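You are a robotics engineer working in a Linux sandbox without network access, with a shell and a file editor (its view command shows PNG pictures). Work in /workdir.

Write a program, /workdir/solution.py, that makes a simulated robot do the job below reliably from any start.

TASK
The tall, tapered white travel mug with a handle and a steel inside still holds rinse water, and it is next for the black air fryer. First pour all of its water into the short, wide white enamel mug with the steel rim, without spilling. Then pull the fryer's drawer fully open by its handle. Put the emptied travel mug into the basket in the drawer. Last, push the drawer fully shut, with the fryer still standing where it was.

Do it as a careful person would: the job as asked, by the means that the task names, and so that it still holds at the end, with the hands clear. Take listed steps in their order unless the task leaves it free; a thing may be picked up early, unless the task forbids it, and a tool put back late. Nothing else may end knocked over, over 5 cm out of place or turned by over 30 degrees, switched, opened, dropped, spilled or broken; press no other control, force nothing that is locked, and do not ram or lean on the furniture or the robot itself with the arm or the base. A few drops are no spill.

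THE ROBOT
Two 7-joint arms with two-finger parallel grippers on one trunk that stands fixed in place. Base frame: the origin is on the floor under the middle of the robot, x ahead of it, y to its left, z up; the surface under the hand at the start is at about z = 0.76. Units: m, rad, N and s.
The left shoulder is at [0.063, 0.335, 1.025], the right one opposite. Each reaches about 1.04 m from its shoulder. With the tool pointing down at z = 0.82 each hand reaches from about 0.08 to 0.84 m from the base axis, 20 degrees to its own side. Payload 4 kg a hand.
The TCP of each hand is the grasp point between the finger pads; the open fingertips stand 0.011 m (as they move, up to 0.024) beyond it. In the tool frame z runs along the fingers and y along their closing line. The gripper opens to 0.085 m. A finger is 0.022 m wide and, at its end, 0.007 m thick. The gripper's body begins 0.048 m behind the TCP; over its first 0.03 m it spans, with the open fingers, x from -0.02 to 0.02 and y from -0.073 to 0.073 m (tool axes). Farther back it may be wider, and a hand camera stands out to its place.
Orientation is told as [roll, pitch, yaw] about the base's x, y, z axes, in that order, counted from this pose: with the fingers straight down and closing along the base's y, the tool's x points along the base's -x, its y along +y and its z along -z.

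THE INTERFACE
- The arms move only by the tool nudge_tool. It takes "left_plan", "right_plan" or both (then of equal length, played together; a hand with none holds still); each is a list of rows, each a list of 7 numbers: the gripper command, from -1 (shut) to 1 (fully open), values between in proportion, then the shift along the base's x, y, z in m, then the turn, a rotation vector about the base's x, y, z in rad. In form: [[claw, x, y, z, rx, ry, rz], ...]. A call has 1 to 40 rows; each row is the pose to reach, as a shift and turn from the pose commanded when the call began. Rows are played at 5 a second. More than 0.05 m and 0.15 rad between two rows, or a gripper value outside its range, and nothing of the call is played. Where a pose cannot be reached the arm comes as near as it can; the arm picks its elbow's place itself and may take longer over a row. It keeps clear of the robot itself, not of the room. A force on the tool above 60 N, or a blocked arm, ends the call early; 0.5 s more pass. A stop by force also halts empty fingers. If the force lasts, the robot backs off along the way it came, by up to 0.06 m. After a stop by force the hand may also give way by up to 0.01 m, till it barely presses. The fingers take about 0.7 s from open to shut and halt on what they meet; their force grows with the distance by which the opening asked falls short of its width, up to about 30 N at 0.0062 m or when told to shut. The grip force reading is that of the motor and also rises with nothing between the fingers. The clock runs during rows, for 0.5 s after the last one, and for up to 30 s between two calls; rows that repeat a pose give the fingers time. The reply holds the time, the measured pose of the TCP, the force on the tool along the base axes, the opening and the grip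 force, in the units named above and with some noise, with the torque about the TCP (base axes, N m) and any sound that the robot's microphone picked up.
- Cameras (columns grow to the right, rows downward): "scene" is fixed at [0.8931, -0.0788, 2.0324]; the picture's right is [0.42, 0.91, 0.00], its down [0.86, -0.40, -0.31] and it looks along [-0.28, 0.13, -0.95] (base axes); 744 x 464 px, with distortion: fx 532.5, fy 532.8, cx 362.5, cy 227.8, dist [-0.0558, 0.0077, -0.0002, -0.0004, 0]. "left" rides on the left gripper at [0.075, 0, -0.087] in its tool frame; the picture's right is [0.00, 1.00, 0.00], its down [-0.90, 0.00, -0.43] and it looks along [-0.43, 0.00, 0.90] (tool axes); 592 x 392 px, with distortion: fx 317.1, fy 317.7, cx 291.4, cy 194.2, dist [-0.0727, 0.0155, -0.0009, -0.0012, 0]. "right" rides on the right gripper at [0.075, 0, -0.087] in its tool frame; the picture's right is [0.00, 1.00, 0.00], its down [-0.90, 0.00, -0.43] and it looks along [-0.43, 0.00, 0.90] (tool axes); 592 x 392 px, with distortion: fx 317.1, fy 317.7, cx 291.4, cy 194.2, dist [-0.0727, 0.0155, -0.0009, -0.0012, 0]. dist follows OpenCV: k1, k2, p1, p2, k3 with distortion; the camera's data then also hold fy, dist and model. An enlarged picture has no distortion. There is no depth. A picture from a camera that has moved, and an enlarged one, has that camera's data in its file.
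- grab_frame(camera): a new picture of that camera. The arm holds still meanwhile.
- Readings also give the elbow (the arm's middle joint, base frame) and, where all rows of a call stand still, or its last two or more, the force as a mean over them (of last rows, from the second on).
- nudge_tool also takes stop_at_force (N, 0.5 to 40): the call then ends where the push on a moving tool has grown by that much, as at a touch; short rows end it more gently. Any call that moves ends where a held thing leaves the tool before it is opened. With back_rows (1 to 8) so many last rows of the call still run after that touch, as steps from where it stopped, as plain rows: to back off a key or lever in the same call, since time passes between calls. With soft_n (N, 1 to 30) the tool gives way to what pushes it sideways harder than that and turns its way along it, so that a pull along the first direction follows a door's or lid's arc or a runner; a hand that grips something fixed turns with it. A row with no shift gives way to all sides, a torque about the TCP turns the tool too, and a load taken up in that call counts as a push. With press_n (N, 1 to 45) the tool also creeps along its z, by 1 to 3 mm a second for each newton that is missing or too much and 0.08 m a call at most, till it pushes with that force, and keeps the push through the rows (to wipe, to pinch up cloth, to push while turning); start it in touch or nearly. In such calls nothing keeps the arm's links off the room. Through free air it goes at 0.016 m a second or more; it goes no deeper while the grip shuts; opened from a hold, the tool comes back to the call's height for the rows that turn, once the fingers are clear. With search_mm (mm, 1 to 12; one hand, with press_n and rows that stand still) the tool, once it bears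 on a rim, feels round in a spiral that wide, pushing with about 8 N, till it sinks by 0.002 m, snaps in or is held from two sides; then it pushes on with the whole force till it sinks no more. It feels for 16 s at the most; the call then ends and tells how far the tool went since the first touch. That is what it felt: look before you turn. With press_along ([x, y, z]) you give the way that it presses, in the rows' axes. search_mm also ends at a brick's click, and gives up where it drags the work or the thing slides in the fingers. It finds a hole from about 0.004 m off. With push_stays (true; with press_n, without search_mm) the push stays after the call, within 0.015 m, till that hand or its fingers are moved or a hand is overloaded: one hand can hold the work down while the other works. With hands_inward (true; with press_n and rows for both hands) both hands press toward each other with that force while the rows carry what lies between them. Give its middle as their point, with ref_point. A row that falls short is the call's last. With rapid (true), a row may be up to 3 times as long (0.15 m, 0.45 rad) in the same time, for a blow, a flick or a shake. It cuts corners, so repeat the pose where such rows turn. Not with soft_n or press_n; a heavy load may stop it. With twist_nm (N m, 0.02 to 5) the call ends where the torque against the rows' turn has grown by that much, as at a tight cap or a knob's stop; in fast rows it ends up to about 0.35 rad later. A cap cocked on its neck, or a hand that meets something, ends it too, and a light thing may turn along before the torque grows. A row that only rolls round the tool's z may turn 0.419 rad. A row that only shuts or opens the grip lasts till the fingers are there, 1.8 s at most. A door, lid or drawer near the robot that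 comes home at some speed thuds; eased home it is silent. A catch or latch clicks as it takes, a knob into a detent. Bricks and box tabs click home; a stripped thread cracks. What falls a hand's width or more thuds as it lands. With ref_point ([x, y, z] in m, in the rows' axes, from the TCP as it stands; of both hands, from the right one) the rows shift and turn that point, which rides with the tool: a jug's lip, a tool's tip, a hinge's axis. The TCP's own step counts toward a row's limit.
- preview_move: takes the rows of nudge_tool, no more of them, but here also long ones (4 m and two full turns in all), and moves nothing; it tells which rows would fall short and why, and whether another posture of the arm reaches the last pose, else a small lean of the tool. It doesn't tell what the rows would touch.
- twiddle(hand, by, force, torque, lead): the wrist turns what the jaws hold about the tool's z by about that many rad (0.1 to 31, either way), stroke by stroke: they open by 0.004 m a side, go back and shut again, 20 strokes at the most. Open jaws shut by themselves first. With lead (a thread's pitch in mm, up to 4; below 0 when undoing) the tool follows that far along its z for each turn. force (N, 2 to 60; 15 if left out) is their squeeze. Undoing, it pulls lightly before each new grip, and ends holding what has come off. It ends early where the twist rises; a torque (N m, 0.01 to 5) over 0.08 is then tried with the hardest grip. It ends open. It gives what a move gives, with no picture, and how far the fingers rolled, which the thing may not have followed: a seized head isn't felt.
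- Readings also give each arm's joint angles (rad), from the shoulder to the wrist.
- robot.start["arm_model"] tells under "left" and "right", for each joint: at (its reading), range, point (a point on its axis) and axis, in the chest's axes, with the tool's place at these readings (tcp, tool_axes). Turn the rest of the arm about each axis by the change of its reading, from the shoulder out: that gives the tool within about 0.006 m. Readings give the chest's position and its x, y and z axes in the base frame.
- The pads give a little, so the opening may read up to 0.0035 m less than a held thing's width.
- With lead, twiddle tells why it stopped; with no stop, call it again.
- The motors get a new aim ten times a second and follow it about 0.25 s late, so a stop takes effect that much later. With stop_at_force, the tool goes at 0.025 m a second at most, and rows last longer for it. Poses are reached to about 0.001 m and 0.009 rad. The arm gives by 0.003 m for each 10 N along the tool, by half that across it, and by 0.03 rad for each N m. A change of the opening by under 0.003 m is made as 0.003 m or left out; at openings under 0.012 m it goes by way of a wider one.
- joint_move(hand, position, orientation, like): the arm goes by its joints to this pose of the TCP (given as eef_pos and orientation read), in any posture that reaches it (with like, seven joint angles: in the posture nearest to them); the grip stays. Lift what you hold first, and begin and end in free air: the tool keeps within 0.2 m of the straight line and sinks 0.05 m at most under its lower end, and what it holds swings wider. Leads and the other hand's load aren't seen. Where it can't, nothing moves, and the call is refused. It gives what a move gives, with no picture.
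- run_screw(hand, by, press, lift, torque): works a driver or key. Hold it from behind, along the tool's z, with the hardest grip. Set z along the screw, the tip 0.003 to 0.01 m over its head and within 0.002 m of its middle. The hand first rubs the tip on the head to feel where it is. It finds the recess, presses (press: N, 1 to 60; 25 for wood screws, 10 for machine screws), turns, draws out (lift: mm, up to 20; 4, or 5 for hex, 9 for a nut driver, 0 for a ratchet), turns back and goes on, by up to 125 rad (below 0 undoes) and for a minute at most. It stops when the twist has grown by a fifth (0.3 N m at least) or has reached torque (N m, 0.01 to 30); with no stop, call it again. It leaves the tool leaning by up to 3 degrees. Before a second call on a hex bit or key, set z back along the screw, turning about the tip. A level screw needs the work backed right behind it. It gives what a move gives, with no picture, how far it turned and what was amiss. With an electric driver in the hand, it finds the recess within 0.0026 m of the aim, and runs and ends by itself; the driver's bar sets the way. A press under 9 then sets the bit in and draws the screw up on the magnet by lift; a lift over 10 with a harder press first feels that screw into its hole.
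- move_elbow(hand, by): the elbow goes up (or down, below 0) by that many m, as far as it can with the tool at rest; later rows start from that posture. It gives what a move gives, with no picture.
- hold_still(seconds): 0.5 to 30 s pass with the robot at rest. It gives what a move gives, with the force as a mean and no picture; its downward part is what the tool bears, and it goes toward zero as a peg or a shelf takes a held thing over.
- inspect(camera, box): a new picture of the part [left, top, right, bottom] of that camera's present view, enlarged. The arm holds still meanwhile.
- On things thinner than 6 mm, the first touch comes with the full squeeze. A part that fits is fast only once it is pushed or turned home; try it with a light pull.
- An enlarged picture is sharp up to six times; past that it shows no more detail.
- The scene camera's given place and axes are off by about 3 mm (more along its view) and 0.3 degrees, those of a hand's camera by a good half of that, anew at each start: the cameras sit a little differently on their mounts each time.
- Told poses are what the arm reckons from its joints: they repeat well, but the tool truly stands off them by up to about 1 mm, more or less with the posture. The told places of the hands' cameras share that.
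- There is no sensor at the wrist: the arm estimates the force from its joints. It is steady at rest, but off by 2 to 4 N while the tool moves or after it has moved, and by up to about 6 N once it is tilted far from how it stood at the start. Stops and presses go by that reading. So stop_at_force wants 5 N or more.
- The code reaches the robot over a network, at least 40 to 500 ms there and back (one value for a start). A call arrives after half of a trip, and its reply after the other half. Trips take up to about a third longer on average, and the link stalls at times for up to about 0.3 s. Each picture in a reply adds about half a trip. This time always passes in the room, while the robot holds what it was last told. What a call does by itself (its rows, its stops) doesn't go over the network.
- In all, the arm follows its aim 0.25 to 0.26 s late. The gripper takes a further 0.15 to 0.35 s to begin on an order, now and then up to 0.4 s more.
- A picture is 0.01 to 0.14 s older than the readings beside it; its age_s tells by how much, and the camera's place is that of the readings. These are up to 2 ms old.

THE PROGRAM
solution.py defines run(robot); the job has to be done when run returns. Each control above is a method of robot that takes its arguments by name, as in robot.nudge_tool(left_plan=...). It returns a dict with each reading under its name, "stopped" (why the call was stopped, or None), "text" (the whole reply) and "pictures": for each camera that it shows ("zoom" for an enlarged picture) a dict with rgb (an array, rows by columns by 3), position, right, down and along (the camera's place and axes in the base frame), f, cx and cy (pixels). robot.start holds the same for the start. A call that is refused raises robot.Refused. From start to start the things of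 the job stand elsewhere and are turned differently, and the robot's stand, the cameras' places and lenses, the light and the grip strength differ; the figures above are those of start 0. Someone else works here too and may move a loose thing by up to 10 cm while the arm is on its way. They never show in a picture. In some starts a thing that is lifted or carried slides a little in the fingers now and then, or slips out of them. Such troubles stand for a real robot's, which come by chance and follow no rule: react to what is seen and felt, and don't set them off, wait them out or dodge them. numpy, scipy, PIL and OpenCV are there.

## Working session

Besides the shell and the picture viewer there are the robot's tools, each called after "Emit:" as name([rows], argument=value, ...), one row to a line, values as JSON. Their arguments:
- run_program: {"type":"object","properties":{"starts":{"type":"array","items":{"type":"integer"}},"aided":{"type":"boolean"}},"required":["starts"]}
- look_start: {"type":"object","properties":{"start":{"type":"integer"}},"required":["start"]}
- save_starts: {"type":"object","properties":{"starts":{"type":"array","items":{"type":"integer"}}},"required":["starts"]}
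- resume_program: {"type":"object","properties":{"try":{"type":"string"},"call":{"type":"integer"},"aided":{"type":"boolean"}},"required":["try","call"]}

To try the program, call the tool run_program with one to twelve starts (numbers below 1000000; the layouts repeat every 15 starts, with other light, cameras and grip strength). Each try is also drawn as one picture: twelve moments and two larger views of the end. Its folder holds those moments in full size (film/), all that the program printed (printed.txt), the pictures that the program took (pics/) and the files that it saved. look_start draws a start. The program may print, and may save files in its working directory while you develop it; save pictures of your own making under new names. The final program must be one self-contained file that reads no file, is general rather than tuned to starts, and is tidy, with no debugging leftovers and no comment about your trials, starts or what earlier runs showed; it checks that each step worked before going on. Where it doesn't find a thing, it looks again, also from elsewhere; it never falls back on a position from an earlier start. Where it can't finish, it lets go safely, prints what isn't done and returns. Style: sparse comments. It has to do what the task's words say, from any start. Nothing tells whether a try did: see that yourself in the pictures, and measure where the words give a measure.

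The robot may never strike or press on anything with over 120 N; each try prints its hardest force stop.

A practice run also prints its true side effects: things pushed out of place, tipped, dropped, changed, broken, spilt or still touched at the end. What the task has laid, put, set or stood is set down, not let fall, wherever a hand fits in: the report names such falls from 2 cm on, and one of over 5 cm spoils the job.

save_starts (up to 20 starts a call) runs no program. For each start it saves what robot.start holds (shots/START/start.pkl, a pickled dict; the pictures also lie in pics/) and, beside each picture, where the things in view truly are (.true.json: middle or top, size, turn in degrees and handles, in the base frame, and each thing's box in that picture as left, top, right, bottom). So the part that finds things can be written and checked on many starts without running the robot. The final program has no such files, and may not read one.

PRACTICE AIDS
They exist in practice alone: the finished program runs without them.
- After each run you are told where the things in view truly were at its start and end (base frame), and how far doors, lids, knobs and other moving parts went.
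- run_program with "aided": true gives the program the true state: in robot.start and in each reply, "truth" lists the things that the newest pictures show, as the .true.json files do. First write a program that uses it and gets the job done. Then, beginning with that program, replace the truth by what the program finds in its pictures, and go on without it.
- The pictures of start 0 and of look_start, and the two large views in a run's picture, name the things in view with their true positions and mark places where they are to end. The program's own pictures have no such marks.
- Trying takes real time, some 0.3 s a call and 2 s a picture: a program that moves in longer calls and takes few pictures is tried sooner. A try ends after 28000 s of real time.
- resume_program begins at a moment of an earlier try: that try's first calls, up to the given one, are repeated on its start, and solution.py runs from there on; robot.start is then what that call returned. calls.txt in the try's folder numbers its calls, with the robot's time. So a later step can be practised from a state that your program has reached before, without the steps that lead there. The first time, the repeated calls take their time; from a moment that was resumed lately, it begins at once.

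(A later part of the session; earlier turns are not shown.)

```bash
cd /workdir; cat dev/d_job.py; cat dev/z_dev.py
```

```text
# ---------------------------------------------------------------- the job

LOOKOUTS = np.array([[0.4, 0.0, 0.0], [0.4, -0.3, 0.0], [0.4, 0.3, 0.0], [0.7, -0.2, 0.0], [0.7, 0.2, 0.0]])
ASIDE = {"left": np.array([0.45, 0.5, TABLE]), "right": np.array([0.45, -0.5, TABLE])}
TRIES = 6


class Job:
    def __init__(self, robot):
        self.body = Body(robot)
        self.mug = self.yaw = self.cup = self.button = self.out = None
        self.fryer = np.full(3, np.inf)
        self.holder = None
        self.at_drawer = False
        self.cup_hidden = False
        self.spots = []

    # ---- looking

    def rims(self, camera, z, size, near):
        """Rims of that size at height z that the camera shows, each with an enlarged picture."""
        view = self.body.view(camera)
        guesses = list(ring_guesses(view, z, size))
        if near is not None:
            guesses = sorted((g for g in guesses if dist(g, near) < 0.25), key=lambda g: dist(g, near)) + [near]
        for guess in guesses:
            box = view.box(guess, 0.09)
            zoom = box and self.body.zoom(camera, box)
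            rim = zoom and fit_rim(zoom, guess, size)
            if rim and abs(rim["beyond"]) < 0.008 + 0.04 * (view.eye[2] - z):
                expected = near is not None and dist(rim["place"], near) < 0.018
                if rim["share"] > (0.3 if expected else 0.7):
                    yield rim, zoom

    def see_mug(self, camera):
        z = TABLE + MUG_HEIGHT if self.mug is None else self.mug[2]
        yaws = rad(np.arange(-180, 180))
        for rim, zoom in self.rims(camera, z, MUG_RIM, self.mug):
            scores = handle_scores(zoom, rim["place"], yaws)
            yaw = yaws[ndimage.gaussian_filter1d(scores, 1.5, mode="wrap").argmax()]
            rival = scores[np.abs(wrap(yaws - yaw)) > 0.4].max()
            if rim["shine"] > 0.2 and scores.max() > max(0.4, 1.3 * rival):
                self.mug, self.yaw = rim["place"], yaw
                return True
        return False

    def cup_seen_by(self, camera):
        rims = self.rims(camera, TABLE + CUP_HEIGHT, CUP_RIM, self.cup)
        return next((rim["place"] for rim, _ in rims if rim["shine"] < 0.2), None)

    def see_cup(self, camera):
        place = self.cup_seen_by(camera)
        if place is not None:
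            self.cup = place
        return place is not None

    def see_fryer(self, camera):
        view = self.body.view(camera)
        button = find_button(view)
        if button is None:
            return False
        out, clearness = fryer_axis(view, button)
        if clearness > 0.3:
            self.place_fryer(button, out)
        return clearness > 0.3

    def place_fryer(self, button, out):
        self.button, self.out, self.fryer = button, out, button + BUTTON_TO_BASKET * out

    def find(self, name, see, z, size=None, near=None):
        """Looks from where the free hands are, then from over each place that may hold the thing."""
        hands = [hand for hand in OTHER if hand != self.holder]
        if any(see(hand) for hand in hands):
            return
        hints = list(ring_guesses(self.body.view("scene"), z, size)) if size else []
        if near is not None:
            hints = [hint for hint in hints if dist(hint, near) < 0.15] + [near]
        for hint in hints + list(LOOKOUTS + z * UP):
            for hand in sorted(hands, key=lambda h: dist(self.body.arms[h].shoulder, hint)):
                if self.watch(hand, hint) and see(hand):
                    return
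        raise Failed(f"{name} was not found")

    def find_mug(self):
        self.find("the travel mug", self.see_mug, TABLE + MUG_HEIGHT, MUG_RIM, self.mug)

    def find_cup(self):
        self.find("the enamel mug", self.see_cup, TABLE + CUP_HEIGHT, CUP_RIM, self.cup)

    def mug_sits(self, hand):
        """Whether the hand's camera shows the mug's rim where the hook has it."""
        place, R = mug_in(self.body.pose(hand))
        rim = fit_rim(self.body.view(hand), place, MUG_RIM, R)
        return bool(rim) and rim["share"] > 0.3 and dist(rim["place"], place) < 0.008 and abs(rim["beyond"]) < 0.008

    def still_held(self):
        return self.body.opening(self.holder) > 0.008 and self.mug_sits(self.holder)

    def holds_water(self):
        return water_tint(self.body.view(self.holder), *mug_in(self.body.pose(self.holder))) > 0.025

    # ---- planning and keeping the arms apart

    def trial(self, hand, others=None, **known):
        others = self.body.arms[OTHER[hand]].stowed() if others is None else others
        return Trial(self.body.arms[hand], others, self.fryer, **known)

    def trial_in_hand(self, others=None):
        place, R = mug_in(self.body.pose(self.holder))
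        q = self.body.joints(self.holder)
        return self.trial(self.holder, others, start=place, yaw=bearing(R[:, 0]), q=q, first=q)

    def trials_from(self, stands, use):
        """For each arm that can, its ways to take the mug from one of the stands (place, yaw) and use it."""
        trials = {}
        for hand in OTHER:
            trial = self.trial(hand)
            trial.branch(stand=range(len(stands)))
            chosen = stands[trial["stand"].astype(int)]
            trial["place"], trial["yaw"] = chosen[:, :3], chosen[:, 3]
            try:
                trials[hand] = use(try_taking(trial))
            except Failed:
                pass
        return trials

    def occupied(self, hand):
        points = self.body.points(hand)
        if hand == self.holder:
            points = np.vstack([points, mug_in(self.body.pose(hand))[0] - 0.06 * UP])
        return points

    def travel(self, hand, q):
        return self.body.travel(hand, q, self.occupied(OTHER[hand]), self.fryer)

    def watch(self, hand, target, sweep=(), blockers=None):
        """Aims the hand's camera at the target from outside the other arm's sweep."""
        others = self.occupied(OTHER[hand])
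        trial = self.trial(hand, np.vstack([others, *sweep]), target=target)
        try:
            try_watching(trial, others if blockers is None else np.vstack(blockers))
        except Failed:
            return False
        trial["cost"] = trial["cost"] + 0.05 * np.abs(trial["q"] - self.body.joints(hand)).sum(1)
        return any(self.travel(hand, plan["q"]) for plan in trial.ranked(6))

    def make_way(self, hand, plan, poses):
        """Takes the other arm out of this hand's way; for a pour, to where it sees the cup."""
        other, sweep = OTHER[hand], self.body.arms[hand].sweep(plan["first"], poses)
        if "cup" in plan and self.watch(other, plan["cup"], sweep, sweep[-9:-5]):
            return
        if gap(sweep, self.body.points(other)).min() < 0.19 and not self.watch(other, ASIDE[other], sweep):
            if gap(sweep, self.body.points(other)).min() < 0.15:
                raise Failed("the other arm found no place out of the way")

    def go_to(self, hand, plan, poses, opening):
        self.make_way(hand, plan, poses)
        self.body.grip(hand, opening)
        if self.travel(hand, plan["first"]):
            return
        other = OTHER[hand]
        self.watch(other, ASIDE[other], self.body.arms[hand].sweep(plan["first"], poses))
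        if not self.travel(hand, plan["first"]):
            raise Failed(f"the {hand} arm found no way to its work")

    # ---- handling the mug

    def fetch(self, use):
        """Lifts the mug with the arm that can best go on to `use`; where neither can, turns it first."""
        stand = np.array([[*self.mug, self.yaw]])
        trials = self.trials_from(stand, use) or self.trials_from(stand, lambda trial: trial)
        if not trials:
            raise Failed("neither arm can take the travel mug")
        hand = max(trials, key=lambda h: trials[h].ranked()[0]["score"])
        plan = trials[hand].ranked()[0]
        self.go_to(hand, plan, course(plan), ROUND_STRAP)
        if self.come_down(hand, plan) and self.hook(hand):
            self.holder = hand
            self.spots.append(self.mug)
            if self.body.shift(hand, 0.015 * UP, 0.004) and self.still_held():
                self.body.shift(hand, (CARRY - 0.015) * UP, 0.012)
                return True
            self.land(holding(self.mug, self.yaw))
        self.leave_mug(hand, plan["hover"])
        return False

    def come_down(self, hand, plan):
        for rise, step in ((NEAR, 0.02), (0.0, 0.005)):
            if not self.see_mug(hand):
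                return False
            if dist(self.mug, plan["place"]) > 0.02 or abs(wrap(self.yaw - plan["yaw"])) > 0.25:
                return False
            if not self.body.line(hand, holding(self.mug + rise * UP, self.yaw), step, stop_at_force=8):
                return False
        return self.mug_sits(hand)

    def hook(self, hand):
        """Shuts the fingers in the loop; a wide reading means that the pads pinch the strap instead."""
        body = self.body
        for _ in range(3):
            body.grip(hand, 0.0)
            if body.opening(hand) < 0.0152:
                return body.opening(hand) > 0.008
            body.grip(hand, 0.03)
            body.shift(hand, 0.0025 * heading(self.yaw))
        return False

    def carry(self, plan, back=False):
        count = int(max(8, dist(plan["start"], plan["goal"]) / 0.015, abs(plan["spin"]) / 0.08))
        return self.body.play(self.holder, [carrying(plan, 1 - u if back else u) for u in steps(count)])

    def land(self, pose):
        """Lowers the mug till it stands, and lets go."""
        body, hand = self.body, self.holder
        if body.line(hand, (pose[0] + 0.008 * UP, pose[1]), 0.005, stop_at_force=8):
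            body.shift(hand, -0.014 * UP, 0.002, stop_at_force=6)
        body.grip(hand, ROUND_STRAP)
        self.holder = None

    def leave_mug(self, hand, hover=HOVER):
        body, self.holder = self.body, None
        body.grip(hand, ROUND_STRAP)
        body.shift(hand, (TABLE + MUG_HEIGHT + hover - mug_in(body.pose(hand))[0][2]) * UP, 0.015)
        if not self.see_mug(hand):
            self.find_mug()

    def put_down(self, use=None):
        """Stands the mug where it has stood before, turned to suit its next `use`."""
        hand = self.holder
        drawer = self.fryer + np.outer([DRAWER_TRAVEL, DRAWER_TRAVEL + 0.1], self.out)
        trial = try_standing(self.trial_in_hand(None if use else self.body.points(OTHER[hand])),
                             self.spots[:1] + self.spots[-1:], self.yaw, self.cup, drawer)
        if use:
            stands, which = np.unique(np.column_stack([trial["end"], trial["aim"]]), axis=0, return_inverse=True)
            worth = np.full(len(stands), -3.0)
            for later in self.trials_from(stands, use).values():
                np.maximum.at(worth, later["stand"].astype(int), later["room"] - later["cost"])
            trial["cost"] = trial["cost"] - worth[which.ravel()]
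        plan = trial.ranked()[0]
        self.make_way(hand, plan, course(plan))
        if not self.carry(plan) and self.body.opening(hand) > 0.008:
            raise Failed("the travel mug could not be carried back")
        self.mug, self.yaw = plan["end"], wrap(plan["aim"])
        self.body.line(hand, lowering(plan, 0.7), 0.015)
        self.land(lowering(plan, 1.0))
        self.leave_mug(hand, plan["hover"])

    def handle(self, use, finish, trouble):
        """Brings the mug to a use that `use` plans and `finish` carries out, gripping it anew as needed."""
        for _ in range(TRIES):
            if not self.holder and not self.fetch(use):
                continue
            if self.body.opening(self.holder) < 0.004:
                self.leave_mug(self.holder)
                continue
            try:
                plan = use(self.trial_in_hand()).ranked()[0] if self.still_held() else None
            except Failed:
                plan = None
            if plan is None:
                self.put_down(use)
                continue
            self.make_way(self.holder, plan, course(plan))
            if self.carry(plan) and self.still_held() and finish(plan):
                return
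        raise Failed(trouble)

    # ---- pouring

    def to_cup(self, trial):
        return try_pouring(trial, self.cup)

    def cup_stays(self):
        for camera in (OTHER[self.holder], "scene"):
            place = self.cup_seen_by(camera)
            if place is not None:
                return dist(place, self.cup) < 0.018
        return self.cup_hidden

    def tip_out(self, plan):
        body, hand = self.body, self.holder
        reached = 0.0
        for until, rows in ((0.36, 12), (0.7, 22), (1.0, 20)):
            if reached < 0.5 and not self.cup_stays():
                break
            if not body.play(hand, [tipping(plan, u) for u in steps(rows, reached, until)]):
                break
            reached = until
        else:
            body.wait(3.0)
        tilt = np.arccos(np.clip(mug_in(body.pose(hand))[1][2, 2], -1, 1)) / FULL_TILT
        if not body.play(hand, [tipping(plan, u) for u in steps(int(21 * tilt) + 1, tilt, 0.0)]):
            raise Failed("the travel mug could not be righted")
        if reached == 1.0 and not self.holds_water():
            return True
        self.carry(plan, back=True)
        self.find_cup()
        self.cup_hidden = dist(self.cup, plan["cup"]) < 0.018
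        return False

    # ---- the drawer

    def to_basket(self, trial):
        basket = self.fryer + DRAWER_TRAVEL * self.out
        return try_loading(trial, np.append(basket[:2], TABLE + BASKET_FLOOR))

    def set_in_basket(self, plan):
        body, hand = self.body, self.holder
        if not body.play(hand, [lowering(plan, u) for u in steps(30, 0.0, 0.92)], stop_at_force=8):
            body.line(hand, lowering(plan, 0.0), 0.015)
            self.carry(plan, back=True)
            return False
        self.land(lowering(plan, 1.0))
        body.play(hand, [lowering(plan, u) for u in steps(12, 1.0, 0.0)])
        self.mug = plan["end"]
        if not any(self.watch(h, self.mug) and self.see_mug(h) for h in (hand, OTHER[hand])):
            raise Failed("the travel mug was not seen standing in the basket")
        return True

    def drawer_seen_out(self):
        """How far from its place in the shut fryer the right hand's camera shows the button."""
        button = find_button(self.body.view("right"))
        if button is None:
            raise Failed("the drawer's handle was not seen from near")
        return button - self.button

    def take_drawer(self, start, end):
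        """Grips the handle of the drawer, which is out by `start`; gives the grip's place when shut."""
        body = self.body
        grip = self.button + BUTTON_TO_GRIP * self.out + (GRIP_HEIGHT - BUTTON_HEIGHT) * UP
        plan = try_sliding(self.trial("right", grip=grip, out=self.out), start, end).ranked()[0]
        self.go_to("right", plan, [pulling(plan, where) for where in sliding(start, end)], 0.07)
        body.line("right", pulling(plan, (start, 0.12)))
        off = self.drawer_seen_out() - start * self.out
        if np.linalg.norm(off) > 0.03:
            raise Failed("the drawer's handle is not where it should be")
        if start == 0:
            self.place_fryer(self.button + off, self.out)
        plan["grip"], self.at_drawer = grip + off, True
        if not (body.line("right", pulling(plan, (start, 0.06)))
                and body.line("right", pulling(plan, (start, 0.0)), 0.005, stop_at_force=8)):
            raise Failed("the hand did not reach the drawer's handle")
        body.grip("right", 0.0, soft_n=4)
        if not 0.028 < body.opening("right") < 0.042:
            raise Failed("the drawer's handle was not caught")
        return body.pose("right")[0] - start * self.out - (off if start else 0)

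    def slide(self, shut, to, step, **options):
        self.body.shift("right", (to - (self.body.pose("right")[0] - shut) @ self.out) * self.out, step, **options)
        return (self.body.pose("right")[0] - shut) * [1, 1, 0]

    def leave_drawer(self):
        """Lets go and backs off; gives the button's place as `drawer_seen_out` does."""
        body, self.at_drawer = self.body, False
        back = -body.pose("right")[1][:, 2]
        body.grip("right", 0.07)
        body.shift("right", 0.12 * back)
        seen = self.drawer_seen_out()
        body.shift("right", (STAND_OFF - 0.12) * back)
        return seen

    # ---- the steps

    def survey(self):
        if not self.see_fryer("scene"):
            self.find("the fryer", self.see_fryer, TABLE + BUTTON_HEIGHT)
        self.find_mug()
        self.find_cup()
        self.spots.append(self.mug)

    def pour(self):
        self.handle(self.to_cup, self.tip_out, "the travel mug could not be emptied")
        self.put_down(self.to_basket)

    def open_drawer(self):
        shut = self.take_drawer(0.0, DRAWER_TRAVEL)
        self.slide(shut, 0.02, 0.0007)
        self.place_fryer(self.button, unit(self.slide(shut, DRAWER_TRAVEL - 0.008, 0.012, soft_n=5)))
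        self.slide(shut, DRAWER_TRAVEL + 0.008, 0.0006, stop_at_force=6)
        if dist(self.leave_drawer(), DRAWER_TRAVEL * self.out) > 0.008:
            raise Failed("the drawer is not fully open")

    def load(self):
        self.handle(self.to_basket, self.set_in_basket, "the travel mug could not be brought into the basket")

    def shut_drawer(self):
        shut = self.take_drawer(DRAWER_TRAVEL, 0.0)
        self.slide(shut, 0.008, 0.012, soft_n=5)
        for to in (0.004, 0.001, -0.001, -0.002):
            self.slide(shut, to, 0.001)
        if np.linalg.norm(self.leave_drawer()) > 0.005:
            raise Failed("the drawer's button is not back in its place")

    def let_go(self):
        try:
            if self.holder:
                self.put_down()
            if self.at_drawer:
                self.leave_drawer()
        except Failed:
            pass


def run(robot):
    job = Job(robot)
    tasks = [("finding the things", job.survey), ("pouring out the water", job.pour),
             ("opening the drawer", job.open_drawer), ("putting the mug in the basket", job.load),
             ("shutting the drawer", job.shut_drawer)]
    for done, (_, task) in enumerate(tasks):
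        try:
            task()
        except (Failed, robot.Refused) as reason:
            job.let_go()
            print(f"Stopped: {reason}. Not done: {', '.join(name for name, _ in tasks[done:])}.")
            return
    print("Done.")


import time as _time
def log(*a):
    with open('log.txt', 'a') as f: print(*a, file=f)
def _fmt(x):
    if isinstance(x, dict): return '{' + ' '.join(f'{k}={_fmt(v)}' for k, v in x.items()) + '}'
    if isinstance(x, (tuple, list)): return '(' + ' '.join(_fmt(v) for v in x) + ')'
    if isinstance(x, np.ndarray): return str(np.round(x, 4).tolist()) if x.size < 8 else '..'
    if isinstance(x, (float, np.floating)): return '%.3f' % x
    return str(x)[:30]

class Spy:
    def __init__(s, robot): s.r = robot; s.start = robot.start; s.Refused = robot.Refused; s.n = 0
    def __getattr__(s, name):
        def f(**kw):
            s.n += 1
            try: x = getattr(s.r, name)(**kw)
            except s.Refused as e:
                log('  #', s.n, name, 'REFUSED', e); raise
            if 'clock' in x:
                h = kw.get('hand') or ('left' if 'left_plan' in kw else 'right')
                extra = [l for l in x['text'].split('\n') if not l.startswith(('left_', 'right_', 'chest', 'clock', 'left joints', 'right joints'))]
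                log('  #', s.n, x['clock'], name[:5], h, x[h+'_eef_pos'], 'F', x[h+'_ft_force'], 'w', x[h+'_gripper_width'], x['stopped'] or '', extra or '')
            elif name == 'preview_move': log('  #', s.n, x)
            else:
                t = {t['name']: t for t in x.get('truth') or []}; o = []
                for k, off, up in (('travel mug', .0175, .062), ('enamel mug', .0145, .039)):
                    if k in t: a = t[k]; o.append((k[0], np.array(a['centre']) - off*heading(rad(a['yaw'])) + up*UP, float(wrap(rad(a['yaw']) + np.pi)), a['tilt']))
                log('  #', s.n, name[:4], kw['camera'], _fmt(o) if o and name != 'inspect' else '')
            return x
        return f

def _trace(f, name, post=None):
    def g(*a, **k):
        t0 = _time.process_time()
        if post is None: log('>', name, *[x for x in a[1:] if isinstance(x, str)])
        try: r = f(*a, **k)
        except Failed as e: log('<', name, 'FAILED', e); raise
        log('<', name, post(r, *a) if post else _fmt(r), '%.1fs' % (_time.process_time() - t0)); return r
    return g
fit_rim = _trace(fit_rim, 'fit', lambda r, *a: _fmt(r))
mount_error = _trace(mount_error, 'mount', lambda r, *a: _fmt(r))
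find_button = _trace(find_button, 'button', lambda r, *a: _fmt(r))
fryer_axis = _trace(fryer_axis, 'axis', lambda r, *a: '%.1f %.2f' % (np.degrees(bearing(r[0])), r[1]))
water_tint = _trace(water_tint, 'tint', lambda r, *a: _fmt(r))
handle_scores = _trace(handle_scores, 'handle', lambda r, v, m, y: '%.3f %.2f/%.2f' % (y[r.argmax()], r.max(), r[np.abs(wrap(y - y[r.argmax()])) > .4].max()))
Trial.ranked = _trace(Trial.ranked, 'plan', lambda r, *a: _fmt({k: (round(float(np.degrees(v))) if k in ('spin', 'lip', 'drift', 'aim', 'swivel', 'around', 'slant', 'roll') else float(v)) for k, v in r[0].items() if np.ndim(v) == 0}))
for _n in 'watch fetch come_down hook put_down survey pour tip_out open_drawer load shut_drawer let_go find take_drawer leave_drawer set_in_basket'.split():
    setattr(Job, _n, _trace(getattr(Job, _n), _n))
Body.route = _trace(Body.route, 'route', lambda r, *a: 'none' if r is None else 'len %.2f direct %.2f' % (np.abs(np.diff(r, axis=0)).max(1).sum(), np.abs(r[0]-r[-1]).max()))
_sits = Job.mug_sits
def _s(self, hand):
    r = _sits(self, hand)
    if self.holder: water_tint(self.body.last, *mug_in(self.body.pose(hand)))
    return r
Job.mug_sits = _s
_view = Body.view
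def _v(self, c): self.last = _view(self, c); return self.last
Body.view = _v
_run = run
def run(robot): _run(Spy(robot))
```

```bash
cd /workdir; cat dev/mock.py; cat dev/sm.py; cat dev/t_cal.py | head -20; ls runs; ls shots | head -50
```

```text
import sys, pickle, time, traceback
for f in ('a_core','b_see','c_body','d_job'): exec(open(f'/workdir/dev/{f}.py').read())
S=[pickle.load(open(f'/workdir/shots/{i}/start.pkl','rb')) for i in range(15)]
class Refused(Exception): pass
class Mock:
    Refused=Refused
    def __init__(s,seed):
        r=s.rng=np.random.default_rng(seed); st=S[seed%15]; s.start=st; s.ev=[]
        s.arms={h:Arm(m,np.array(st['chest position'])) for h,m in st['arm_model'].items()}
        s.q={h:np.array(st[h+'_joint angles']) for h in OTHER}; s.w=dict.fromkeys(OTHER,.085)
        s.off=o=np.array([r.choice([0,-.05]),r.choice([0,-.05,-.1]),0])
        while True:
            s.mug=o+[r.uniform(.31,.6),r.uniform(-.12,.28),.884]; s.cup=o+[r.uniform(.29,.5),r.uniform(-.36,-.03),.838]
            if dist(s.mug[:2],s.cup[:2])>.15: break
        s.yaw=r.uniform(-np.pi,np.pi); s.out=heading(rad(-113.4)); s.button=o+[.820,.131,.953]; s.slide=0
        s.holder=None; s.drawer=False; s.water=True; s.moves=[r.choice(['mug1','mug2','mug2','cup','cup',''])]; s.takes=0; s.near=9; s.travel=0; s.desc=(s.mug.round(2)[:2].tolist(),round(np.degrees(s.yaw)),s.cup.round(2)[:2].tolist(),o[:2].tolist(),str(s.moves[0]))
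    def tool(s,h): return [x[0] for x in s.arms[h].forward(s.q[h][None])[:2]]
    def reply(s,text=''):
        d=dict(stopped=None,text=text)
        for h in OTHER:
            p,R=s.tool(h); d[h+'_eef_pos']=p; d[h+'_orientation']=Rotation.from_matrix(R@TOOL_DOWN).as_euler('xyz'); d[h+'_joint angles']=s.q[h]; d[h+'_gripper_width']=s.w[h]
        return d
    def shove(s,P,other):
        for _ in range(100):
            N=P+s.rng.uniform(.04,.1)*heading(s.rng.uniform(0,7))
            if dist(N[:2],other[:2])>.12 and N[0]>.285+s.off[0] and dist(N[:2],(s.button-.159*s.out+s.slide*s.out)[:2])>.2: return N
        return P
    def tick(s,h):
        b={k:s.arms[k].body(s.q[k][None])[0] for k in OTHER}; s.near=min(s.near,gap(b['left'],b['right']).min())
        p,R=s.tool(h)
        if s.holder==h:
            s.mug,M=mug_in((p,R)); s.yaw=bearing(M[:,0])
            if M[2,2]<-.2:
                if dist(s.mug[:2],s.cup[:2])>.06: s.ev.append('SPILL')
                s.water=False
            if 'cup' in s.moves and dist(s.mug[:2],s.cup[:2])<.1: s.moves=[]; s.cup=s.shove(s.cup,s.home); s.ev.append('cup->%s'%s.cup.round(2)[:2])
        elif not s.holder and dist(p,s.mug)<.09 and ('mug1' if s.water else 'mug2') in s.moves and s.takes==(0 if s.water else 1) and s.armed:
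            s.moves=[]; s.mug=s.shove(s.mug,s.cup); s.yaw+=s.rng.uniform(-.3,.3); s.ev.append('mug->%s'%s.mug.round(2)[:2])
        if dist(p,s.mug)>.2: s.armed=True
        if s.drawer and h=='right': s.slide=(p-s.button)@s.out-.036
    armed=False
    def nudge_tool(s,stop_at_force=None,soft_n=None,**kw):
        (k,rows),=kw.items(); h=k[:-5]; p0,R0=s.tool(h); text=''
        for row in rows:
            p=p0+row[1:4]; R=Rotation.from_rotvec(row[4:]).as_matrix()@R0
            if s.drawer and h=='right': p=p-max(0,(p-s.button)@s.out-.036-.235)*s.out
            q,miss=s.arms[h].follow(s.q[h][None],p,R,5); s.q[h]=q[0]; s.tick(h)
            if miss[0]>.004: text='out of reach'; s.ev.append('short'); break
        w=(row[0]+1)/2*.085; p,R=s.tool(h)
        if w<.001 and s.w[h]>.001:
            if dist(mug_in((p,R))[0],s.mug)<.01 and not s.holder: s.holder=h; w=.0128; s.takes+=1; s.home=s.mug; s.armed=False
            elif s.holder==h: w=.0128
            elif dist(p,s.button+(.036+s.slide)*s.out-.052*UP)<.01: s.drawer=True; w=.035
        elif w>.02:
            if s.holder==h: s.holder=None; s.mug=np.append(s.mug[:2],.884 if s.mug[2]<.9 else .932); s.armed=False
            if h=='right': s.drawer=False
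        s.w[h]=w; return s.reply(text)
    def joint_move(s,hand,position,orientation,like):
        a=s.q[hand]; s.travel+=np.abs(like-a).max()
        for t in steps(4): s.q[hand]=a+(like-a)*t; s.tick(hand)
        return s.reply()
    def preview_move(s,**kw): return dict(text='')
    def hold_still(s,seconds): return s.reply()
    def share(s,cam,P):
        if cam=='scene': eye=np.array(s.start['pictures']['scene']['position']); ok=True
        else: p,R=s.tool(cam); eye=p+R@CAMERA_IN_TOOL
        rim=P+.042*heading(np.arange(24)*np.pi/12)
        if cam!='scene':
            l=(rim-eye)@(R@about([0,1,0],-CAMERA_LEAN)); ok=(np.abs(l[:,1])<.9*l[:,2])&(l[:,0]<.6*l[:,2])&(-l[:,0]<.55*l[:,2])
        B=[np.vstack([s.arms[h].column,s.arms[h].body(s.q[h][None])[0]]) for h in OTHER if h!=cam]
        if s.holder: B.append(s.mug-np.outer([0,.04,.08],mug_in(s.tool(s.holder))[1][:,2]))
        return (ok&(gap(rim[:,None]+(eye-rim)[:,None]*np.linspace(.02,1,50)[:,None],np.vstack(B)).min(1)>.05)).mean()
class MJ(Job):
    def see_mug(s,cam):
        m=s.body.robot
        if m.share(cam,m.mug)<.75: return False
        s.mug,s.yaw=m.mug.copy(),wrap(m.yaw); return True
    def cup_seen_by(s,cam):
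        m=s.body.robot
        if m.share(cam,m.cup)<(.35 if s.cup is not None and dist(s.cup,m.cup)<.015 else .75): m.ev.append('nocup') if m.holder and cam=='scene' else 0; return None
        return m.cup.copy()
    def see_fryer(s,cam):
        m=s.body.robot; s.button,s.out=m.button,m.out; s.fryer=m.button+BUTTON_TO_BASKET*m.out; return True
    def mug_sits(s,h): return dist(mug_in(s.body.pose(h))[0],s.body.robot.mug)<.01
    def holds_water(s): return s.body.robot.water
Body.view=lambda s,c:s.robot
find_button=lambda m:m.button+m.slide*m.out
ring_guesses=lambda m,z,size:[m.mug if size==MUG_RIM else m.cup]
Job=MJ; _print=print
def one(seed):
    global print
    m=Mock(seed); out=[]; print=lambda *a:out.append(a[0])
    try: run(m)
    except Exception: out.append(traceback.format_exc()[-700:])
    print=_print
    return seed,out[-1],m.desc,m.ev,m.near,m.travel,m.takes
if __name__=='__main__':
    from multiprocessing import Pool
    a,b=int(sys.argv[1]),int(sys.argv[2]); R=Pool(2).map(one,range(a,b),1); bad=0
    for seed,o,d,ev,near,tr,tk in R:
        if o!='Done.' or 'SPILL' in ev or near<.13: bad+=1; print(seed,o[9:].split(',')[0][-600:],d,list(dict.fromkeys(ev)),'near %.2f'%near)
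    print('bad',bad,'of',len(R),'travel %.1f'%np.mean([r[5] for r in R]),'nocup',sum('nocup' in r[3] for r in R),'short',sum('short' in r[3] for r in R),'takes>2',sum(r[6]>2 for r in R))
import sys,glob,re,numpy as np
for d in sorted(glob.glob('/workdir/runs/%s_start*'%sys.argv[1]),key=lambda s:int(s.split('start')[1])):
    L=open(d+'/log.txt').read().split('\n'); T='\n'.join(L)
    tint=' '.join('%d'%round(1000*float(x)) for x in re.findall(r'< tint (\S+)',T))
    takes=''.join(h[0].upper() for h in re.findall(r'> come_down (\w+)',T))+':'+''.join(x[0] for x in re.findall(r'< fetch (\w+)',T))
    hooks=[]; 
    for m in re.finditer(r'> hook.*?< hook',T,re.S): hooks.append('/'.join('%d'%round(1e4*float(w)) for w in re.findall(r' w (\S+)',m.group(0)) if float(w)<.025))
    tips=re.findall(r'> tip_out.*?< tip_out \w+',T,re.S)
    sh=[' '.join(s[:4] for c,s in re.findall(r'(place=\[[^\]]*0\.838\]) beyond=\S+ share=(\S+)',t))+' '+t.split()[-1][0] for t in tips]
    pl=re.findall(r'room=(\S+) cost=\S+ aim=(\S+) turns=\S+ tilt=\S+ spin=(\S+) lip=(\S+) drift=(\S+)',T)
    od=re.search(r'> open_drawer.*',T,re.S); F=0
    if od: F=max([np.linalg.norm(eval(f)) for f in re.findall(r'right \[.*?\] F (\[.*?\]) w 0.03',od.group(0))] or [0])
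    print(d.split('start')[1],takes,'hook',hooks,'tint',tint,'cup',sh,'plan',[' '.join(p) for p in pl],'F%.0f'%F,'watch',T.count('> watch'),'ref',T.count('REFUSED'),'none',T.count('route none'),'short',T.count('out of reach'), [l for l in L if 'FAILED' in l][:2] or '')
import glob,json,re,pickle
for f in ('a_core','b_see'): exec(open(f'/workdir/dev/{f}.py').read())
def load(p):
    d=json.load(open(p[:-3]+'json')); d['rgb']=cv2.imread(p)[...,::-1]; return View(d)
def tool_of(view):
    cam=about([0,1,0],-CAMERA_LEAN)@np.array([[0,-1,0],[1,0,0],[0,0,1]])
    R=view.axes.T@cam.T; return view.eye-R@CAMERA_IN_TOOL,R
TZ=[0.0227,0.011]; TY=0.0
def mount_error(view, tool, opening):
    p, R = tool
    span = np.arange(-0.015, 0.015, 0.0001)
    A, b = np.zeros((3, 3)), np.zeros(3); Q=[]
    for side in (-1, 1):
        corner = np.array([0.011, side * (opening / 2+TY), np.interp(opening, [0.04, 0.085], TZ)])
        grid = corner + np.stack(np.meshgrid(-span, side * span, [0.0], indexing="ij"), -1)[:, :, 0]
        light = np.exp(view.read(p + grid @ R.T, 0.0003))
        back, outward = np.gradient(-light)
        top = ndimage.uniform_filter1d(back, 41, axis=1, origin=-20)
        flank = ndimage.uniform_filter1d(outward, 41, axis=0, origin=-20)
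        dark = np.roll(light, (-15, -15), (0, 1))
002_start0
003_start0
004_start0
005_start0
006_start0
007_start0
008_start0
009_start0
010_start12
011_start0
012_start1
012_start10
012_start11
012_start12
012_start2
012_start3
012_start4
012_start5
012_start6
012_start7
012_start8
012_start9
013_start12
013_start3
013_start8
014_start1
015_start10
015_start12
015_start3
015_start5
015_start8
016_start0
017_start1
017_start2
017_start3
017_start4
017_start5
017_start6
017_start7
018_start10
018_start11
018_start8
018_start9
019_start8
020_start8
021_start10
021_start11
021_start12
021_start13
021_start14
021_start8
022_start8
0
1
10
11
12
13
14
2
3
4
5
6
7
8
9
```

```bash
cd /workdir; sed -n 215,379p dev/old_job1.py; cat shots/0/pics/*scene.true.json | head -120
```

```text
        for _ in range(TRIES):
            if self.holder or self.take_to_pour():
                if self.tip_out():
                    return self.put_down(to_load=True)
        raise Failed("the travel mug could not be emptied")

    def take_to_pour(self):
        plans = []
        for hand in OTHER:
            try:
                trial = try_pouring(try_taking(self.trial(hand, place=self.mug, yaw=self.yaw)), self.cup)
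                plans.append((hand, trial.ranked()[0]))
            except Failed:
                pass
        if not plans:
            raise Failed("neither arm can pour from where the travel mug stands")
        hand, plan = max(plans, key=lambda entry: entry[1]["score"])
        self.clear_for_pour(hand, plan, [lifting(plan, rise) for rise in (HOVER, 0.0, CARRY)])
        return self.take(hand, plan)

    def clear_for_pour(self, hand, plan, before=()):
        poses = [*before, *(carrying(plan, u) for u in steps(9)), *(tipping(plan, u) for u in steps(8))]
        self.make_way(hand, plan["first"], poses, self.cup, slice(-9, -5))

    def cup_stays(self, plan):
        return self.see_cup(OTHER[self.holder]) and dist(self.cup, plan["cup"]) < 0.012

    def tip_out(self):
        """Empties the held mug into the cup; False where it has to be planned anew."""
        body, hand = self.body, self.holder
        self.find_cup()
        try:
            plan = try_pouring(self.trial_in_hand(), self.cup).ranked()[0]
        except Failed:
            self.put_down()
            return False
        self.clear_for_pour(hand, plan)
        if not self.carry(plan):
            self.put_down()
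            return False
        reached = 0.0
        for until, rows in ((0.36, 12), (0.7, 22), (1.0, 20)):
            if reached < 0.5 and not self.cup_stays(plan):
                break
            if not body.play(hand, [tipping(plan, u) for u in steps(rows, reached, until)]):
                break
            reached = until
        else:
            body.wait(3.0)
        tilt = np.arccos(np.clip(mug_in(body.pose(hand))[1][2, 2], -1, 1)) / FULL_TILT
        if not body.play(hand, [tipping(plan, u) for u in steps(int(21 * tilt) + 1, tilt, 0.0)]):
            raise Failed("the travel mug could not be righted")
        if not self.still_held():
            self.put_down()
            return False
        return reached == 1.0 and not self.holds_water(hand)

    def plan_drawer(self):
        grip = self.button + BUTTON_TO_GRIP * self.out + (GRIP_HEIGHT - BUTTON_HEIGHT) * UP
        return try_pulling(self.trial("right", grip=grip, out=self.out)).ranked()[0]

    def basket(self):
        place = self.fryer + DRAWER_TRAVEL * self.out
        return np.append(place[:2], TABLE + BASKET_FLOOR)

    def loading_scores(self, places, yaws):
        """How well the left arm can take the mug from each of these stands into the basket."""
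        right = self.body.arms["right"]
        others = np.vstack([right.column, right.body(self.plan_drawer()["q"][None])[0]])
        stands, which = np.unique(np.column_stack([places, yaws]), axis=0, return_inverse=True)
        trial = self.trial("left", others)
        trial.branch(stand=range(len(stands)))
        trial["place"], trial["yaw"] = stands[trial["stand"].astype(int), :3], stands[trial["stand"].astype(int), 3]
        try_loading(try_taking(trial), self.basket())
        scores = np.full(len(stands), -5.0)
        np.maximum.at(scores, trial["stand"].astype(int), trial["room"] - trial["cost"])
        return scores[which.ravel()]

    def drawer_out(self):
        return (self.body.pose("right")[0] - self.drawer_hold[0]) @ self.out

    def open_drawer(self):
        body, plan = self.body, self.plan_drawer()
        self.make_way("right", plan["first"], [pulling(plan, u) for u in (-0.12, 0.0, 0.5, 1.0)], self.mug)
        body.grip("right", 0.07)
        if not self.travel("right", plan["first"]):
            raise Failed("no way to the drawer's handle")
        button = find_button(body.view("right"))
        if button is None or dist(button, self.button) > 0.03:
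            raise Failed("the drawer's handle was not seen from near")
        plan["grip"] = plan["grip"] + button - self.button
        self.button, self.fryer = button, button + BUTTON_TO_BASKET * self.out
        if not (body.line("right", pulling(plan, -0.06)) and body.line("right", pulling(plan, 0.0), 0.005, stop_at_force=8)):
            raise Failed("the hand did not reach the drawer's handle")
        body.grip("right", 0.0, soft_n=4)
        self.drawer_hold = body.pose("right")
        if not 0.028 < body.opening("right") < 0.042:
            raise Failed("the drawer's handle was not caught")
        body.shift("right", 0.02 * self.out, 0.0007)
        body.shift("right", (DRAWER_TRAVEL - 0.008 - self.drawer_out()) * self.out, 0.012, soft_n=5)
        self.out = unit((body.pose("right")[0] - self.drawer_hold[0]) * [1, 1, 0])
        self.fryer = self.button + BUTTON_TO_BASKET * self.out
        body.shift("right", 0.016 * self.out, 0.0006, stop_at_force=6)
        if abs(self.drawer_out() - DRAWER_TRAVEL) > 0.008:
            raise Failed("the drawer did not come to its stop")

    def load(self):
        body = self.body
        for _ in range(TRIES):
            trial = self.trial("left", body.points("right"), place=self.mug, yaw=self.yaw)
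            if not self.take("left", try_loading(try_taking(trial), self.basket()).ranked()[0]):
                continue
            plan = try_loading(self.trial_in_hand(body.points("right")), self.basket()).ranked()[0]
            if self.carry(plan):
                break
            self.put_down(to_load=True)
        else:
            raise Failed("the travel mug could not be carried to the basket")
        if not body.play("left", [lowering(plan, u) for u in steps(30, 0.0, 0.92)], stop_at_force=8):
            raise Failed("the travel mug met something on its way into the basket")
        self.land("left", lowering(plan, 1.0))
        body.play("left", [lowering(plan, u) for u in steps(12, 1.0, 0.0)])
        self.mug = plan["end"]
        shutting = self.body.arms["right"].sweep(body.joints("right"), [body.pose("right"), self.drawer_hold])
        if not (self.watch("left", self.mug, shutting) and self.see_mug("left") and dist(self.mug, plan["end"]) < 0.03):
            raise Failed("the travel mug was not seen standing in the basket")

    def shut_drawer(self):
        body = self.body
        body.shift("right", (0.008 - self.drawer_out()) * self.out, 0.012, soft_n=5)
        for left in (0.004, 0.001, -0.001, -0.002):
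            body.shift("right", (left - self.drawer_out()) * self.out, 0.001)
        self.leave_drawer()
        button = find_button(body.view("right"))
        if button is None or dist(button, self.button) > 0.005:
            raise Failed("the drawer's button is not back in its place")

    def leave_drawer(self):
        self.body.grip("right", 0.07)
        self.body.shift("right", -0.12 * self.body.pose("right")[1][:, 2])
        self.drawer_hold = None

    def let_go(self):
        if self.holder:
            try:
                self.put_down()
            except Failed:
                pass
        if self.drawer_hold:
            self.leave_drawer()


def run(robot):
    job = Job(robot)
    tasks = [("finding the things", job.survey), ("pouring out the water", job.pour),
             ("opening the drawer", job.open_drawer), ("putting the mug in the basket", job.load),
             ("shutting the drawer", job.shut_drawer)]
    for done, (_, task) in enumerate(tasks):
        try:
            task()
        except (Failed, robot.Refused) as reason:
            job.let_go()
            print(f"Stopped: {reason}. Not done: {', '.join(name for name, _ in tasks[done:])}.")
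            return
    print("Done.")
{"time_s": 0.0, "things": [{"name": "travel mug", "centre": [0.369, 0.175, 0.822], "size": [0.119, 0.084, 0.124], "yaw": 158.0, "tilt": 0, "foot_top_z": [0.76, 0.884], "box": [350, 128, 387, 184]}, {"name": "enamel mug", "centre": [0.341, -0.292, 0.799], "size": [0.112, 0.083, 0.078], "yaw": -171.0, "tilt": 0, "foot_top_z": [0.76, 0.838], "box": [170, 203, 213, 249]}, {"name": "air fryer drawer", "centre": [0.853, 0.206, 0.864], "handles": [[0.806, 0.098, 0.901]], "moves": "slides", "axis": [-0.4, -0.92, 0.0], "now": 0.0, "shut_open": [0.0, 0.235], "box": [411, 267, 489, 379]}]}
```

View /workdir/start0/pics/000_scene.png

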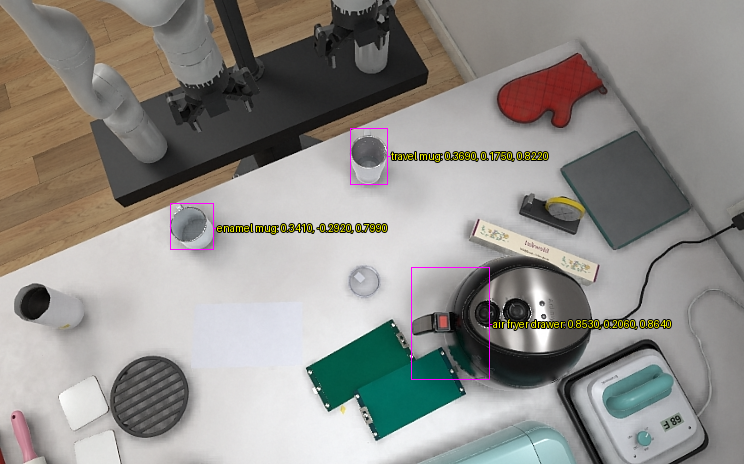

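```bash
cd /workdir; ls runs/018_start8 runs/018_start10; tail -30 runs/018_start8/log.txt | cut -c1-260; cat runs/018_start8/printed.txt | tail; ls runs/018_start8/pics | tail -12; ls runs/018_start10/pics | tail -12; ls runs/019_start8/pics runs/020_start8/pics runs/022_start8/pics | tail -40; cat dev/e10.py dev/e11.py dev/e12.py
```

```text
runs/018_start10:
calls.txt
film
film.png
log.txt
pics
printed.txt
solution.py

runs/018_start8:
calls.txt
film
film.png
log.txt
pics
printed.txt
solution.py
  # 142 grab right ((t [0.4645, 0.0208, 0.854] 2.548 82) (e [0.2819, -0.2506, 0.838] -0.471 0))
  # 143 insp right 
< fit {place=[0.4814, -0.0705, 0.884] beyond=0.039 share=0.400 shine=0.237} 0.0s
> watch left
< plan {room=0.600 cost=0.455 around=300 slant=30 away=0.380 roll=60 swivel=0 flip=0.000 score=0.145} 0.0s
< route len 0.69 direct 0.69 0.1s
  # 144 206.3 joint left [0.5323, 0.1099, 1.1325] F [-0.7, -1.0, -0.2] w 0.0401  
  # 145 208.3 joint left [0.6485, -0.0593, 1.1096] F [-1.2, 2.4, 0.2] w 0.0401  
< watch True 0.3s
  # 146 grab left ((t [0.4645, 0.0208, 0.854] 2.548 82) (e [0.2819, -0.2506, 0.838] -0.471 0))
> watch left
< plan {room=0.600 cost=0.355 around=340 slant=15 away=0.380 roll=60 swivel=0 flip=0.000 score=0.245} 0.0s
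< route len 0.41 direct 0.41 0.1s
  # 147 210.2 joint left [0.6623, 0.1032, 1.129] F [-1.6, 0.9, 0.3] w 0.0401  
  # 148 212.4 joint left [0.6303, 0.2535, 1.1399] F [-1.6, -0.1, 0.4] w 0.0401  
< watch True 0.2s
  # 149 grab left ((t [0.4645, 0.0208, 0.854] 2.548 82) (e [0.2819, -0.2506, 0.838] -0.471 0))
  # 150 insp left 
< fit None 0.0s
> watch right
< plan {room=0.600 cost=0.433 around=60 slant=30 away=0.380 roll=0 swivel=0 flip=0.000 score=0.167} 0.0s
< route len 0.80 direct 0.80 0.1s
  # 151 216.0 joint right [0.6246, -0.1211, 1.1074] F [4.0, -3.0, -0.1] w 0.0707  
  # 152 218.2 joint right [0.6194, 0.0605, 1.1013] F [4.5, -2.7, 0.5] w 0.0707  
< watch True 0.2s
  # 153 grab right ((t [0.4645, 0.0208, 0.854] 2.548 82) (e [0.2819, -0.2506, 0.838] -0.471 0))
< find FAILED the travel mug was not found
< load FAILED the travel mug was not found
> let_go
< let_go None 0.0s
Stopped: the travel mug was not found. Not done: putting the mug in the basket, shutting the drawer.
169_right.json
169_right.png
170_zoom.json
170_zoom.png
174_left.json
174_left.png
177_left.json
177_left.png
178_zoom.json
178_zoom.png
181_right.json
181_right.png
193_left.json
193_left.png
194_zoom.json
194_zoom.png
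195_zoom.json
195_zoom.png
198_right.json
198_right.png
199_zoom.json
199_zoom.png
200_zoom.json
200_zoom.png
000_scene.json
000_scene.png
001_scene.json
001_scene.png
002_left.json
002_left.png
003_zoom.json
003_zoom.png
004_left.json
004_left.png
005_zoom.json
005_zoom.png
006_zoom.json
006_zoom.png
013_left.json
013_left.png
014_zoom.json
014_zoom.png

runs/022_start8/pics:
103_left.json
103_left.png
104_right.json
104_right.png
108_left.json
108_left.png
110_left.json
110_left.png
112_left.json
112_left.png
114_left.json
114_left.png
117_left.json
117_left.png
119_left.json
119_left.png
121_left.json
121_left.png
123_left.json
123_left.png

def inhand(job, hand, tag):
    b = job.body; b.picture(hand)
    a = [t for t in job.robot.truth if t['name'] == 'travel mug']
    if not a:
        b.picture('scene'); a = [t for t in job.robot.truth if t['name'] == 'travel mug']
    p, R = b.pose(hand)
    if a: print('IN', tag, b.now['clock'], np.round((np.array(a[0]['centre']) - p) @ R*1000), a[0]['yaw'], a[0]['tilt'], 'w', b.opening(hand), b.now[hand+'_gripper_force'], 'z', p[2].round(3))

def run(robot):
    job = Job(Spy(robot)); b = job.body
    job.tru('scene')
    grip = (np.array([-0.057, 0, 0.087 - 0.124]), leaning(0., rad(10)))
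    def at(z, side=0, tilt=0):
        R = about(UP, job.yaw) @ about([0, 1, 0], rad(tilt))
        return tool_for((home + z*UP + [0.0, side, 0], R), grip)
    best = []; home = job.mug
    for hand in OTHER:
        try:
            t = job.trial(hand, True, swivel=SWIVELS, flip=[0, 1])
            t.begin(*at(0.12))
            for a in ((0.06,), (0,), (0.06,), (0.12,), (0.12, 0.1), (0.12, 0, 15), (0.12, 0, 30), (0.12, 0, 50)): t.go(*at(*a))
            best.append(dict(t.ranked()[0], hand=hand))
        except Failed: pass
    plan = max(best, key=lambda p: p['score']); hand = plan['hand']
    o = OTHER[hand]
    b.shift(o, np.array([0, 0.25 if o == 'left' else -0.25, 0.1]))
    b.grip(hand, 0.04); b.jump(hand, plan['first'])
    for rep in range(2):
        job.tru(hand); home = job.mug
        b.line(hand, at(0.05)); b.line(hand, at(0), 0.005, stop_at_force=8)
        b.grip(hand, 0); inhand(job, hand, 'shut')
        for z in (0.02, 0.04, 0.06, 0.12):
            b.line(hand, at(z), 0.01); inhand(job, hand, 'lift')
        for k in range(4):
            b.line(hand, at(0.12, 0.1*(1 - k % 2)), 0.015); inhand(job, hand, 'carry')
        for k in (25, 50, 0):
            b.line(hand, at(0.12, 0, k), 0.015, 0.06); inhand(job, hand, 'tilt %d' % k)
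        b.line(hand, at(0.02), 0.015); b.shift(hand, -0.03*UP, 0.003, stop_at_force=6); b.grip(hand, 0.04); inhand(job, hand, 'down')
        b.shift(hand, 0.1*UP)
    p, R = b.pose(hand); b.line(hand, (p + 0.1*UP, leaning(np.pi, 0.)))

mount_error = lambda *a: np.zeros(3)
def run(robot):
    robot.start.setdefault('pictures', {})
    for h in OTHER: robot.start['pictures'][h] = robot.grab_frame(camera=h)['pictures'][h]
    job = Job(Spy(robot)); b = job.body; hand = 'left'; job.holder = hand
    job.place_fryer(np.array([0.771, 0.081, 0.953]), heading(rad(-113.8)))
    def show():
        r = robot.grab_frame(camera=hand); p, R = b.pose(hand)
        a = [t for t in r['truth'] if t['name'] == 'travel mug']
        print(b.now['clock'], p.round(3), b.opening(hand), b.now['stopped'], *([np.round((np.array(a[0]['centre']) - p) @ R * 1000), a[0]['tilt']] if a else []))
    b.claw[hand] = 0.0
    b.shift(hand, 0.0045 * heading(-2.635)); b.grip(hand, 0); show()
    b.shift(hand, 0.015 * UP, 0.004); show(); b.shift(hand, 0.085 * UP, 0.012); show()
    plan = job.to_basket(job.trial_in_hand()).ranked()[0]
    for u in steps(23).reshape(-1, 1)[:20].reshape(-1, 4):
        ok = b.play(hand, [carrying(plan, x) for x in u]); show()
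        if not ok: break

import pickle
def run(robot):
    job = Job(Spy(robot)); b = job.body; job.survey()
    t = [t for t in robot.start['truth'] if t['name'] == 'travel mug'][0]; print(t, job.mug, job.yaw)
    job.watch('right', ASIDE['right'] - [0.1, 0.1, 0])
    hand = 'left'; out = []
    for side in (1, -1):
        trial = job.trial(hand, target=job.mug - 0.06 * UP)
        trial.branch(around=[job.yaw + side * np.pi / 2], slant=rad([70, 60]), away=[0.3, 0.35], roll=rad([0, 60, -60]))
        trial['cost'] = -trial['slant']
        try: trial.begin(watching)
        except Failed: continue
        plan = trial.ranked()[0]
        b.line(hand, (b.pose(hand)[0], b.pose(hand)[1]))
        if not b.jump(hand, plan['q']): continue
        v = b.view(hand)
        r = robot.inspect(camera=hand, box=v.box(job.mug - 0.06 * UP, 0.1))
        out.append((r['pictures']['zoom'], r.get('truth')))
        break
    pickle.dump((out, t), open('side.pkl', 'wb'))
```

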